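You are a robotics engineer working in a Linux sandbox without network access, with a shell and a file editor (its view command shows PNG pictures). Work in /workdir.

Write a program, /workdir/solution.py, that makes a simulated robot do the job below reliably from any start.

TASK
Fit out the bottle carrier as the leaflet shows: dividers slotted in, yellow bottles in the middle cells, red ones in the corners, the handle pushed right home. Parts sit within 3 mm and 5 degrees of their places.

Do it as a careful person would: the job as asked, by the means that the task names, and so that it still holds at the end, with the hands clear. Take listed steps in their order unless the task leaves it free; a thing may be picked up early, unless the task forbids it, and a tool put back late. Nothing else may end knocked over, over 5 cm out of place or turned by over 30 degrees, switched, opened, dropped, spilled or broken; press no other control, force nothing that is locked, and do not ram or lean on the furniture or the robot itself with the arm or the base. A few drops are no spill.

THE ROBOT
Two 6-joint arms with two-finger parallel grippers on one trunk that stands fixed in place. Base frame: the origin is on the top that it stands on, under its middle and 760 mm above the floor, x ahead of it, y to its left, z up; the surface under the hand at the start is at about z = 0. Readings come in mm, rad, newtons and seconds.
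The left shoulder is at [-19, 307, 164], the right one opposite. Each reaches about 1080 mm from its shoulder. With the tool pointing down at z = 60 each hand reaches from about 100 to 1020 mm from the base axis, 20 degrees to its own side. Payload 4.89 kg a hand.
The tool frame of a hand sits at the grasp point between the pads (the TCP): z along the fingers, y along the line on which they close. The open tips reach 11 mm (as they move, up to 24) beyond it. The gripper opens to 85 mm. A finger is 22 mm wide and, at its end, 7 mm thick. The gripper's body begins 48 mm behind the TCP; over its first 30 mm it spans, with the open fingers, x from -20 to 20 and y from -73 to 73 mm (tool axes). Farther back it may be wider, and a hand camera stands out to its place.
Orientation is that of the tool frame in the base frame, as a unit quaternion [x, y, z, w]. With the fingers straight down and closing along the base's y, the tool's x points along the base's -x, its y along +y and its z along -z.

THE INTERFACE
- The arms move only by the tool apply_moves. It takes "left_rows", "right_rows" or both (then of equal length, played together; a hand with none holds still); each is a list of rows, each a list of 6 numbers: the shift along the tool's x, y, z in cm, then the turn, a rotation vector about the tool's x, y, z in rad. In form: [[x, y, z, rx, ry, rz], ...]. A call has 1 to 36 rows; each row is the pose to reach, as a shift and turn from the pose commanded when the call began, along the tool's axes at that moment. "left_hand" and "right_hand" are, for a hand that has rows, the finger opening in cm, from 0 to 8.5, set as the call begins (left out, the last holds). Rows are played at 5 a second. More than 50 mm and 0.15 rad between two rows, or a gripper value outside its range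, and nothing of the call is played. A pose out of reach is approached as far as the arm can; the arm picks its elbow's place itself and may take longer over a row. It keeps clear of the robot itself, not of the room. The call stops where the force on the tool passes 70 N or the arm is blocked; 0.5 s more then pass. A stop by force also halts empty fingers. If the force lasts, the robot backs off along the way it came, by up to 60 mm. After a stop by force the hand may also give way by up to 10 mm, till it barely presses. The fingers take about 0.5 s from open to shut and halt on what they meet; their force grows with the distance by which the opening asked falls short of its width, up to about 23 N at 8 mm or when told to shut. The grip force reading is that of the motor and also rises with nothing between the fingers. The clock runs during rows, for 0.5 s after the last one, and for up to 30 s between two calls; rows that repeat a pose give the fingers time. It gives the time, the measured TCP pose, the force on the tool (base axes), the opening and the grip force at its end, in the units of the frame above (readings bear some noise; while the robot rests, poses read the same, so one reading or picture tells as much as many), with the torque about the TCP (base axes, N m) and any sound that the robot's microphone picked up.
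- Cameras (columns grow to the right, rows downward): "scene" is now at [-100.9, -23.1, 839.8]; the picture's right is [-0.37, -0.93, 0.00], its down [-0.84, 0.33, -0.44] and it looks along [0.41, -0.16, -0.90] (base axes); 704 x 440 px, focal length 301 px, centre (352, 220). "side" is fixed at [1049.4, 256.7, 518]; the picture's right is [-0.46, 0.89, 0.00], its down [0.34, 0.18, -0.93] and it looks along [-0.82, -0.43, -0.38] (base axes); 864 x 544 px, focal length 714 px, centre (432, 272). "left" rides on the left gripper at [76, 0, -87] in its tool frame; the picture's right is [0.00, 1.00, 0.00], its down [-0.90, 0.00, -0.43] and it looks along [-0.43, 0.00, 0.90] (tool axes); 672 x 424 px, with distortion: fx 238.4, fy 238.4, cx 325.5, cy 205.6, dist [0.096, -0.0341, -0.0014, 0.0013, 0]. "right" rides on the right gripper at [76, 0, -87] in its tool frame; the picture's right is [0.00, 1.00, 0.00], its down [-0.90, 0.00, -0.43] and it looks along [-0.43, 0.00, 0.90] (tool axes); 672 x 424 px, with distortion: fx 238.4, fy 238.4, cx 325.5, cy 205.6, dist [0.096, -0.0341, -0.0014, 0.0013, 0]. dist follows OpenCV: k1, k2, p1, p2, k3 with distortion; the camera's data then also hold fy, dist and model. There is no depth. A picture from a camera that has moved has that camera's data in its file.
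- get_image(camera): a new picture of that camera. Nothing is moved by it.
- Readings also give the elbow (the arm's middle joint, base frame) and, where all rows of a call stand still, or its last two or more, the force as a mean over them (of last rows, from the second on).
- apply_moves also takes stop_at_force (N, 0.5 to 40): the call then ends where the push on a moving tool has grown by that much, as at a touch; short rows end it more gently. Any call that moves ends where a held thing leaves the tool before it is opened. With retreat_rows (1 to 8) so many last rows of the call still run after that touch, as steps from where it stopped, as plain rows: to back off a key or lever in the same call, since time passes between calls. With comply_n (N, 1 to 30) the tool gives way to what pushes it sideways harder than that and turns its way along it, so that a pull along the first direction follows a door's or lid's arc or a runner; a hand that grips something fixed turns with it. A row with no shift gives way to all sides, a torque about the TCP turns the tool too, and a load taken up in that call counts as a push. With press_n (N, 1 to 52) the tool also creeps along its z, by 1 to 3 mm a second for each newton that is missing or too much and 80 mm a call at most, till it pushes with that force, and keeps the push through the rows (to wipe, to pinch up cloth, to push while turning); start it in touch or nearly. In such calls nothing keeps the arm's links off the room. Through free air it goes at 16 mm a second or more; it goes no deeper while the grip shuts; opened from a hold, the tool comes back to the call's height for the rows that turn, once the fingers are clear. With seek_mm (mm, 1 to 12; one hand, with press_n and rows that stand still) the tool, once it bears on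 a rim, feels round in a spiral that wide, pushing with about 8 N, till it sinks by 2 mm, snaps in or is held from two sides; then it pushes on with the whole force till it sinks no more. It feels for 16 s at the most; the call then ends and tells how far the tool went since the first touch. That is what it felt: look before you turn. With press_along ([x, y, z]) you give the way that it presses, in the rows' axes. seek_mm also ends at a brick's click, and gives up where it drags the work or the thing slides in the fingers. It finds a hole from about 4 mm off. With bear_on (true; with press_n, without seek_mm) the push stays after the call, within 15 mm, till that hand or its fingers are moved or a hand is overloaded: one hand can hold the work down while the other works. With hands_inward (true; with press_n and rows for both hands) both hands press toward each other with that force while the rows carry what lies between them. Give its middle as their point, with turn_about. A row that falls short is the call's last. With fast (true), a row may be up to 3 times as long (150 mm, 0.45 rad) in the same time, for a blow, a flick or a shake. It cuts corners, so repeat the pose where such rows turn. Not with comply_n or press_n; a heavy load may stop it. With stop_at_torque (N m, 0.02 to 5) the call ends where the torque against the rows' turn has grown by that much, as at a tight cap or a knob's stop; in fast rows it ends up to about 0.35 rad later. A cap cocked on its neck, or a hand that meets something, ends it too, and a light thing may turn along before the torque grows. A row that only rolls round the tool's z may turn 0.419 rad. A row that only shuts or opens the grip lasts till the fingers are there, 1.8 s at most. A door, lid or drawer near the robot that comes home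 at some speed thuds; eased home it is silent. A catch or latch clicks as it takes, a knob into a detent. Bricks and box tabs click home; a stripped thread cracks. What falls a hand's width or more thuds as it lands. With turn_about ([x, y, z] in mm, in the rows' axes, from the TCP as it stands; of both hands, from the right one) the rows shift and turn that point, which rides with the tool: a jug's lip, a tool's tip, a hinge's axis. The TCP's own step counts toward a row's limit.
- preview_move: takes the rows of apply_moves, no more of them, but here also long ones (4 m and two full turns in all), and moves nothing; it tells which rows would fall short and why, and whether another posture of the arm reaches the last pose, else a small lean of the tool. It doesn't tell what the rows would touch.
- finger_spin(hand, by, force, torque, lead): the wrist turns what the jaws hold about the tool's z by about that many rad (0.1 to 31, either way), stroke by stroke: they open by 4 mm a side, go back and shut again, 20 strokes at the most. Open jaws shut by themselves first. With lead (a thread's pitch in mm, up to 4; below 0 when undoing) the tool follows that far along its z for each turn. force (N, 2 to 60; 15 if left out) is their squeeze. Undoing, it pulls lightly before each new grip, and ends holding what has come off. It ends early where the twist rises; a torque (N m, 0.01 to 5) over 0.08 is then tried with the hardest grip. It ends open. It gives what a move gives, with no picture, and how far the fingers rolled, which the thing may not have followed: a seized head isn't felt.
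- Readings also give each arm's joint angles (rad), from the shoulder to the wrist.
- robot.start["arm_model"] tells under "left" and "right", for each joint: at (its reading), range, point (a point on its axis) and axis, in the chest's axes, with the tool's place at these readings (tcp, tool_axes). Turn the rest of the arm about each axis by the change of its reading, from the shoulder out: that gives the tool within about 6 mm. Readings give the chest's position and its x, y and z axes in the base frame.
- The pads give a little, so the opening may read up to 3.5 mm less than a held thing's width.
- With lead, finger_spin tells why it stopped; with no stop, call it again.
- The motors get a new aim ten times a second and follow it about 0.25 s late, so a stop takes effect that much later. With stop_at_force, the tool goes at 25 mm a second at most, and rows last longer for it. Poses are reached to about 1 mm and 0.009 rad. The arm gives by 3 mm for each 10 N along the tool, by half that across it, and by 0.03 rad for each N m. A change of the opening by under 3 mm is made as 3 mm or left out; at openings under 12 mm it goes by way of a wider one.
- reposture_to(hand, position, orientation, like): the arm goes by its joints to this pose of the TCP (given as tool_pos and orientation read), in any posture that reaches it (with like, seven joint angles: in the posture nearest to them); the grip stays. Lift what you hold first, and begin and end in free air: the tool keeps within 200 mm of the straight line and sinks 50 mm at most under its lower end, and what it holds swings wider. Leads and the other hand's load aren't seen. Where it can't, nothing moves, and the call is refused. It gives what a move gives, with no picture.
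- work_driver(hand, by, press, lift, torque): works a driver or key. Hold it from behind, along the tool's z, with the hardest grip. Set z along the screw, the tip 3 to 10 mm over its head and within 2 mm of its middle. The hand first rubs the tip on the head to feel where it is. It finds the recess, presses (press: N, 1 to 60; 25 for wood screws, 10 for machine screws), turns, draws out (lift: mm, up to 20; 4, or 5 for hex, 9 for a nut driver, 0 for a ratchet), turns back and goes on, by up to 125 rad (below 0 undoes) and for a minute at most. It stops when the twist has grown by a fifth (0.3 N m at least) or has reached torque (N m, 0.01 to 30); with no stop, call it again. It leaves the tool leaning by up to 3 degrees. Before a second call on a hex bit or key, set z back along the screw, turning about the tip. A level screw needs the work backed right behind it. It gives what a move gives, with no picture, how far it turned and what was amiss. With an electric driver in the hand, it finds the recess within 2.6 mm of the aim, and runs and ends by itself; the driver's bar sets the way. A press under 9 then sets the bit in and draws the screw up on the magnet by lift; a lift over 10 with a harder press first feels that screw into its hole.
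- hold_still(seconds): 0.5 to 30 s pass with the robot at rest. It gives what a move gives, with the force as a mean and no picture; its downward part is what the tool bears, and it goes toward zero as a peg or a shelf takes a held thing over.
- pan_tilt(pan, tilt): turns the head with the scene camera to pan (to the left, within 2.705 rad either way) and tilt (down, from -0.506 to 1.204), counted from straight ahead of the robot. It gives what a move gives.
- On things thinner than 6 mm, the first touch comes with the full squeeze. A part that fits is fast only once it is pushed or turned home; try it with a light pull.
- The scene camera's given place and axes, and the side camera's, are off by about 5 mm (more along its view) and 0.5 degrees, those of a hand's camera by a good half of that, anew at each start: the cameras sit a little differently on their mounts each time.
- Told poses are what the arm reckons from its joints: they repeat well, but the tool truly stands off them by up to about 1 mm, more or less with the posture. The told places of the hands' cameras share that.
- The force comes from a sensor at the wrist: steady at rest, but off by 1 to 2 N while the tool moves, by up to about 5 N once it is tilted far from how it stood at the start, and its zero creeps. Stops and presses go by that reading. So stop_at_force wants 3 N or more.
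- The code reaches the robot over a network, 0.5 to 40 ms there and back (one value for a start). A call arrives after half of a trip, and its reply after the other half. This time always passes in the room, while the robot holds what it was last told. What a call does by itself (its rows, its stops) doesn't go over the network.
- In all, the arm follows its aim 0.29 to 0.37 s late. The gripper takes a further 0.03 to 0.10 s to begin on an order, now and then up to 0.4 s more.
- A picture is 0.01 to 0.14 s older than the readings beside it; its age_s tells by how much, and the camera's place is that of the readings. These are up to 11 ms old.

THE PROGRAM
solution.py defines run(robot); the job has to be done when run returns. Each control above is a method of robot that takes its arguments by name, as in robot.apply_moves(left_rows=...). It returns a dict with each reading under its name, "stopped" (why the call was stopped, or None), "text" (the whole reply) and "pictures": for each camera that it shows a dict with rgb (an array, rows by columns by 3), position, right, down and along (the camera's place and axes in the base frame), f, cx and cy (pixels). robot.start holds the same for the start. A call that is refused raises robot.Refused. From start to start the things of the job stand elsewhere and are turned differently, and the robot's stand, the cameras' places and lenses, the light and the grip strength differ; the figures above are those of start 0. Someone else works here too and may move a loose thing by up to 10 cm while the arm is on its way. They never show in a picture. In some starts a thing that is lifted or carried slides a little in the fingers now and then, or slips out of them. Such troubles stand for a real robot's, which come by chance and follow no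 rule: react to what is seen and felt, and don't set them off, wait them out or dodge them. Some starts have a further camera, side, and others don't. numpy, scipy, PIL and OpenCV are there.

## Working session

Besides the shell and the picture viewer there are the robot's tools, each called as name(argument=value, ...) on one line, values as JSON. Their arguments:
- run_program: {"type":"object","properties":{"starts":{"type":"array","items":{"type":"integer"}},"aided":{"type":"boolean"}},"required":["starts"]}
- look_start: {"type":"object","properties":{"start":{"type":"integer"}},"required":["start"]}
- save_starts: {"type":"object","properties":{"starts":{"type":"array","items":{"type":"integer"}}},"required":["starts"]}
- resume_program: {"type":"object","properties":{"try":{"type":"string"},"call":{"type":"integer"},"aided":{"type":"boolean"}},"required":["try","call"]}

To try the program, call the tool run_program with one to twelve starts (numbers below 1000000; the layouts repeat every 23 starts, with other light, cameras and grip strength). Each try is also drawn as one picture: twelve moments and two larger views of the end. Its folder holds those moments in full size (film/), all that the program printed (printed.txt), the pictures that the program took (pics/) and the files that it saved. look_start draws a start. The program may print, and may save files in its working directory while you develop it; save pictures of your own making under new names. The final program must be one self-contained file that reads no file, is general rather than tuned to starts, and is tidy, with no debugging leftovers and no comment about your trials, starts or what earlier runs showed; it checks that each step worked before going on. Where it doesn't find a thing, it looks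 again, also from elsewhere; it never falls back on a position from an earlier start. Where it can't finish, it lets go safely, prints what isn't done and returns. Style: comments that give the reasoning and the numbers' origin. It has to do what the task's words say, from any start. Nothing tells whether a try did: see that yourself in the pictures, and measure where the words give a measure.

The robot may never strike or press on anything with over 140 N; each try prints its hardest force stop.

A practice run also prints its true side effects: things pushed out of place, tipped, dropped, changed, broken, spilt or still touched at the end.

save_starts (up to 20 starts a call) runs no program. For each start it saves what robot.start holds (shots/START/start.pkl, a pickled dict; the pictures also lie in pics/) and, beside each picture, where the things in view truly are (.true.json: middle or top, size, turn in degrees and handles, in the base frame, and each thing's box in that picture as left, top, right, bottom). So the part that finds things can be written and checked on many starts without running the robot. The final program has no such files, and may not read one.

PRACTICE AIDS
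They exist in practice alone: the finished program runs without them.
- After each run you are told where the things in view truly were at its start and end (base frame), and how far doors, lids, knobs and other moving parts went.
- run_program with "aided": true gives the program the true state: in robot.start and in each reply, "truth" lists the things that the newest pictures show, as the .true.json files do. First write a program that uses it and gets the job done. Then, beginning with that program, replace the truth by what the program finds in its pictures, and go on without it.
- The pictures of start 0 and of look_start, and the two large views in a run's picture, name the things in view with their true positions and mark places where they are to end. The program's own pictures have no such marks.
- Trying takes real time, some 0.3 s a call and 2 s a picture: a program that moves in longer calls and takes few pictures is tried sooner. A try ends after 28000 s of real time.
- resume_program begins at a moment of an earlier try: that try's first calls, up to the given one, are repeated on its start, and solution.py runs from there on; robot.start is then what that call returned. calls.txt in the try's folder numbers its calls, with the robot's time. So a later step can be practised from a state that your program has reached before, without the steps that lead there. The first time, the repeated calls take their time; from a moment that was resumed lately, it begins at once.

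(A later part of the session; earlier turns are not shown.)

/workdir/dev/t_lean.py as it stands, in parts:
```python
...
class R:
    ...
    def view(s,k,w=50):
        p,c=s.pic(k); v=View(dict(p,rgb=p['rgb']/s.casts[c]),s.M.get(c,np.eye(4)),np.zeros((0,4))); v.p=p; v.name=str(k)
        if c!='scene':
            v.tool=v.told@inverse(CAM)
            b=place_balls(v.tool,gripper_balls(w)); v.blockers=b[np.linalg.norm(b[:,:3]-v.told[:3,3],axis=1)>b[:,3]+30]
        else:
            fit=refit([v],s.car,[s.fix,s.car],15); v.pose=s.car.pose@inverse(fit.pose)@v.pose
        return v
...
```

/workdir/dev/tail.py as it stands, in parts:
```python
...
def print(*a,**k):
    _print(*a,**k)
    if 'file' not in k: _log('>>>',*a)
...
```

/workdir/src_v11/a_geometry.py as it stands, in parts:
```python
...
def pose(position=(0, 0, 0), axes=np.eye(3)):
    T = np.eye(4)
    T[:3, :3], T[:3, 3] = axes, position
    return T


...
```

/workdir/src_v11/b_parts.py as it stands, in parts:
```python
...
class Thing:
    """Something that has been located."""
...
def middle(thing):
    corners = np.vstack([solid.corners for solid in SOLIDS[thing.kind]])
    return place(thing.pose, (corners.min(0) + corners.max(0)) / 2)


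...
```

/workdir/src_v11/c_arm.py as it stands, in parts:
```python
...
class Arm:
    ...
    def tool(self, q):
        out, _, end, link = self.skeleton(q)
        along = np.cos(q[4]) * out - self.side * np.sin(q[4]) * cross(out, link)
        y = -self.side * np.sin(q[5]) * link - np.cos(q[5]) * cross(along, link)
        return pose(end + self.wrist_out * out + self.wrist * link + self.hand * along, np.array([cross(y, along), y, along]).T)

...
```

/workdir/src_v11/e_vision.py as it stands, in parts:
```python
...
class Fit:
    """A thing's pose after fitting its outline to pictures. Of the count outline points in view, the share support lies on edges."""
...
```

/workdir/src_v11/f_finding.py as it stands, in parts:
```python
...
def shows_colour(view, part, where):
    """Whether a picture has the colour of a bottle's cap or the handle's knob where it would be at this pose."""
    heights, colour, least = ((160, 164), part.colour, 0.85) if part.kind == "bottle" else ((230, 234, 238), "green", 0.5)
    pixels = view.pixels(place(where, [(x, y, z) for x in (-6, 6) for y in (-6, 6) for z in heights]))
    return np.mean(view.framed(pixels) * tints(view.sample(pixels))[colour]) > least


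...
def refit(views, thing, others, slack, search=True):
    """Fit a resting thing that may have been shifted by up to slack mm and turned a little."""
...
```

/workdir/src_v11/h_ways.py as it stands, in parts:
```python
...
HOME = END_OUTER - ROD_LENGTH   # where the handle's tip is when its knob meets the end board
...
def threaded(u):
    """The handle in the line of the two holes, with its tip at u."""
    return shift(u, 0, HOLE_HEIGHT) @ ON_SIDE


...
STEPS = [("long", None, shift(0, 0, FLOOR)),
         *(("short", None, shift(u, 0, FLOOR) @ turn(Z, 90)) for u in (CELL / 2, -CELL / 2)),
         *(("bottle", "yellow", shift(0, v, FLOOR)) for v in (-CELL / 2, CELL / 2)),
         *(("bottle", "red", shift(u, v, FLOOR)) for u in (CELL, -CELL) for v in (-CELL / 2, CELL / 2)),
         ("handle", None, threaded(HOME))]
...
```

View /workdir/dev/m.png

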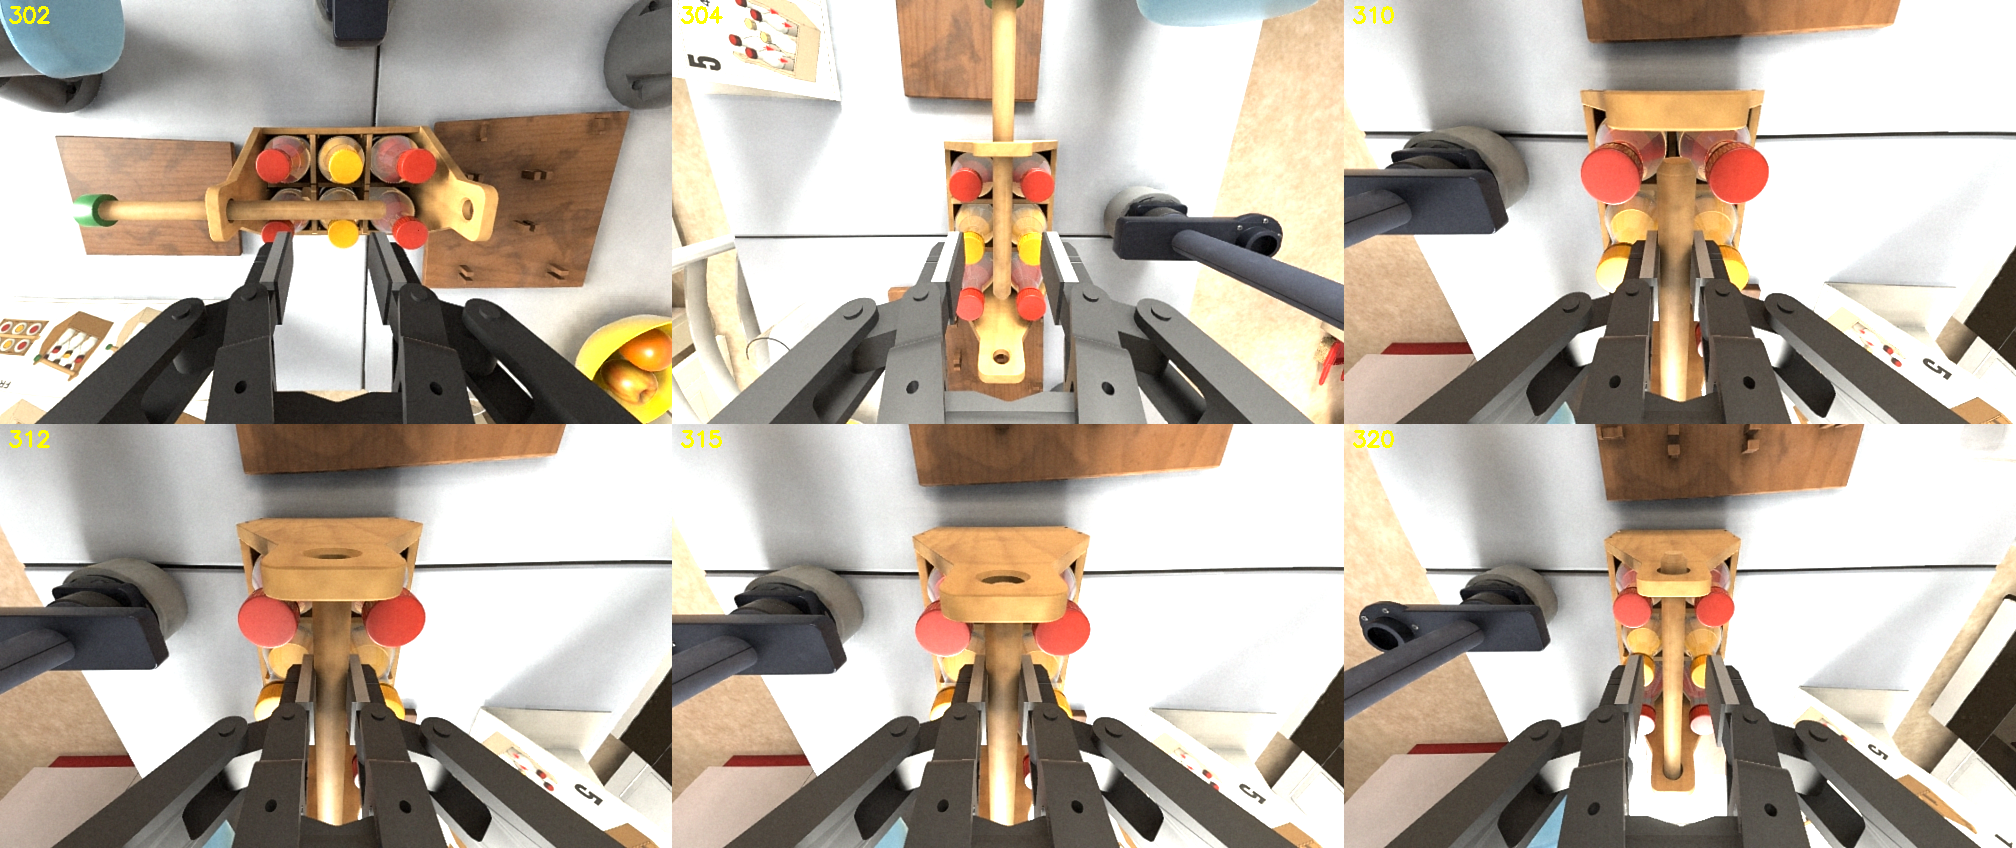

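```bash
cd /workdir/dev; cat > t_home.py <<'EOF'
from t_lean import *
for run in sys.argv[1:]:
    try:
        r=R(run)
        calls=[l.split()[-1] for l in open(f'/workdir/runs/{run}/calls.txt')]
        ks=[int(os.path.basename(f)[:3]) for f in sorted(glob.glob(f'/workdir/runs/{run}/pics/*_left.png')+glob.glob(f'/workdir/runs/{run}/pics/*_right.png'))][-3:]
        out=[]
        for k in ks:
            v=r.view(k,32)
            if v.tool[2,3]<255: continue
            car=Thing('carrier',r.car.pose); f=refit([v],car,[r.fix,car],12); car.pose=f.pose
            seats=[Thing(kk,car.pose@T,c) for kk,c,T in STEPS[:-1]]
            f=refit([v],car,[r.fix,car,*seats],1.5,search=False); car.pose=f.pose
            h=Thing('handle',car.pose@threaded(HOME)); g=Fit([v],h,[r.fix,car,*seats],(5,5,5,0,0,0),pose(middle(h)))
            d=(g.pose-h.pose)[:3,3]
            out.append('%d: %5.1f %5.1f s%.2f c%d'%(k,d[0],d[1],g.support,shows_colour(v,h,g.pose)))
        print(run,' | '.join(out),flush=True)
    except Exception as e: print(run,'err',e)
EOF
export OMP_NUM_THREADS=1 OPENBLAS_NUM_THREADS=1
(python t_home.py $(cd ../runs; ls -d 054_* 050_start3*) > l1.txt &  python t_home.py $(cd ../runs; ls -d 051_* 050_start4* | grep -v -e 641 -e 050_start420) > l2.txt; wait); cat l1.txt l2.txt
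```

```text
050_start301 284:   0.1   0.4 s0.78 c0 | 286:   0.0  -0.9 s0.73 c0 | 289:  -0.3  -0.9 s0.85 c1
050_start318 289:   0.4   0.6 s0.79 c0 | 291:   0.0  -0.1 s0.70 c0 | 294:   0.2  -0.9 s0.83 c1
050_start335 285:   0.3   0.5 s0.80 c0 | 287:   0.2  -1.3 s0.85 c0 | 290:  -0.1  -0.6 s0.89 c1
050_start352 293:   0.3   0.9 s0.83 c0 | 295:  -0.0   0.0 s0.70 c0 | 298:  -0.0  -0.7 s0.80 c1
050_start369 286:  -0.4   0.5 s0.85 c0 | 288:  -0.2  -1.5 s0.83 c0 | 291:  -0.6  -0.7 s0.82 c1
050_start386 286:   0.1   0.3 s0.79 c0 | 288:   0.1  -1.1 s0.78 c0 | 291:  -0.2  -0.5 s0.82 c1
054_start701 320:  -0.3  -1.1 s0.86 c0 | 322:  -0.2  -2.8 s0.68 c1
054_start718 287:   0.5   0.6 s0.73 c0 | 290:   0.3  -0.9 s0.60 c0 | 292:   0.4  -1.1 s0.76 c1
054_start735 284:   0.4   0.5 s0.81 c0 | 286:   0.6  -1.2 s0.80 c0 | 289:   0.2  -0.7 s0.90 c1
054_start752 286:  -0.3   0.5 s0.81 c0 | 288:  -0.4  -1.0 s0.73 c0 | 291:  -0.5  -0.7 s0.87 c1
054_start769 295:  -0.1   0.1 s0.82 c0 | 297:   0.1  -1.1 s0.71 c0 | 300:  -0.4  -0.9 s0.83 c1
054_start786 285:   0.3   0.9 s0.78 c0 | 287:   0.0  -0.1 s0.71 c0 | 290:   0.3  -0.7 s0.82 c1
054_start803 329:  -0.1   1.0 s0.77 c0 | 331:   0.1  -1.2 s0.77 c0 | 333:  -0.2  -1.0 s0.86 c1
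054_start820 306:   0.7   0.8 s0.78 c0 | 308:   0.1  -0.1 s0.64 c0 | 310:   0.3  -1.0 s0.85 c1
054_start837 286:   0.3   0.4 s0.85 c0 | 288:   0.4  -1.2 s0.67 c0 | 290:   0.1  -1.3 s0.80 c1
054_start854 292:  -0.3   0.6 s0.83 c0 | 294:  -0.4  -1.1 s0.77 c0 | 297:  -0.5  -0.7 s0.90 c1
050_start403 287:  -0.1   1.0 s0.74 c0 | 289:   0.2  -1.1 s0.73 c0 | 291:  -0.3  -1.1 s0.78 c1
050_start437 285:   0.1   0.6 s0.86 c0 | 287:   0.4  -1.1 s0.65 c0 | 290:  -0.2  -1.1 s0.79 c1
050_start454 331:   0.2   0.3 s0.76 c0 | 333:   0.2  -1.2 s0.68 c0 | 335:  -0.5  -1.0 s0.70 c1
050_start471 310:  -0.1   0.9 s0.83 c0 | 312:   0.2  -1.2 s0.81 c0 | 314:  -0.2  -0.8 s0.85 c1
050_start488 288:   0.0   0.3 s0.70 c0 | 290:   0.1  -1.2 s0.65 c0 | 292:   0.0  -1.0 s0.80 c1
051_start420 307:   0.4   0.3 s0.79 c0 | 309:   0.5  -1.2 s0.77 c0 | 311:   0.4  -0.7 s0.86 c1
051_start505 284:  -0.1   0.9 s0.82 c0 | 286:   0.2  -1.1 s0.76 c0 | 289:  -0.1  -0.9 s0.83 c1
051_start522 313:   0.6   0.8 s0.83 c0 | 315:   0.6  -1.1 s0.76 c0 | 317:   0.3  -0.9 s0.88 c1
051_start539 285:   0.0   0.5 s0.77 c0 | 287:   0.1  -1.1 s0.75 c0 | 290:  -0.4  -0.7 s0.87 c1
051_start556 285:   0.6   0.6 s0.84 c0 | 287:   0.9  -1.3 s0.69 c0 | 290:   0.5  -0.8 s0.76 c1
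051_start573 285:  -0.0   0.6 s0.82 c0 | 287:   0.2  -1.3 s0.80 c0 | 289:  -0.3  -0.7 s0.85 c1
051_start590 301:  -0.1   0.8 s0.77 c0 | 303:  -0.6  -0.3 s0.73 c0 | 305:  -0.2  -1.3 s0.80 c1
051_start607 286:   0.3   0.5 s0.74 c0 | 288:  -0.2  -0.1 s0.58 c0 | 291:  -0.2  -0.9 s0.85 c1
051_start624 316:  -0.2   0.5 s0.84 c0 | 318:   0.2  -1.2 s0.78 c0 | 320:  -0.4  -0.7 s0.81 c1
051_start658 309:   0.4   0.7 s0.84 c0 | 311:   0.3  -0.5 s0.69 c0 | 313:   0.3  -1.0 s0.77 c1
051_start675 287:   0.0   0.8 s0.87 c0 | 289:   0.1  -1.1 s0.82 c0 | 292:  -0.2  -1.0 s0.84 c1
```

```bash
cd /workdir; cmp solution.py solution_v11.py && echo "solution.py is the version just tried"; python -c "import solution; print(solution.run)"; grep -nE "open\(|pickle|truth|imwrite|_STATE|_ARM\b|start [0-9]|trial" solution.py; sed -n 1,16p solution.py
```

```text
solution.py is the version just tried
<function run at 0x7f58a5876160>
from collections import namedtuple
from functools import cached_property, lru_cache, partial
from itertools import combinations_with_replacement, islice, product

import cv2
import numpy as np
from scipy.spatial import ConvexHull
from scipy.spatial.distance import cdist
from scipy.spatial.transform import Rotation

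# ------------------------------------------------------------------ poses
# A pose is a 4 x 4 matrix in mm; angles are in degrees unless they are rotation vectors.

X, Y, Z = np.eye(3)
```

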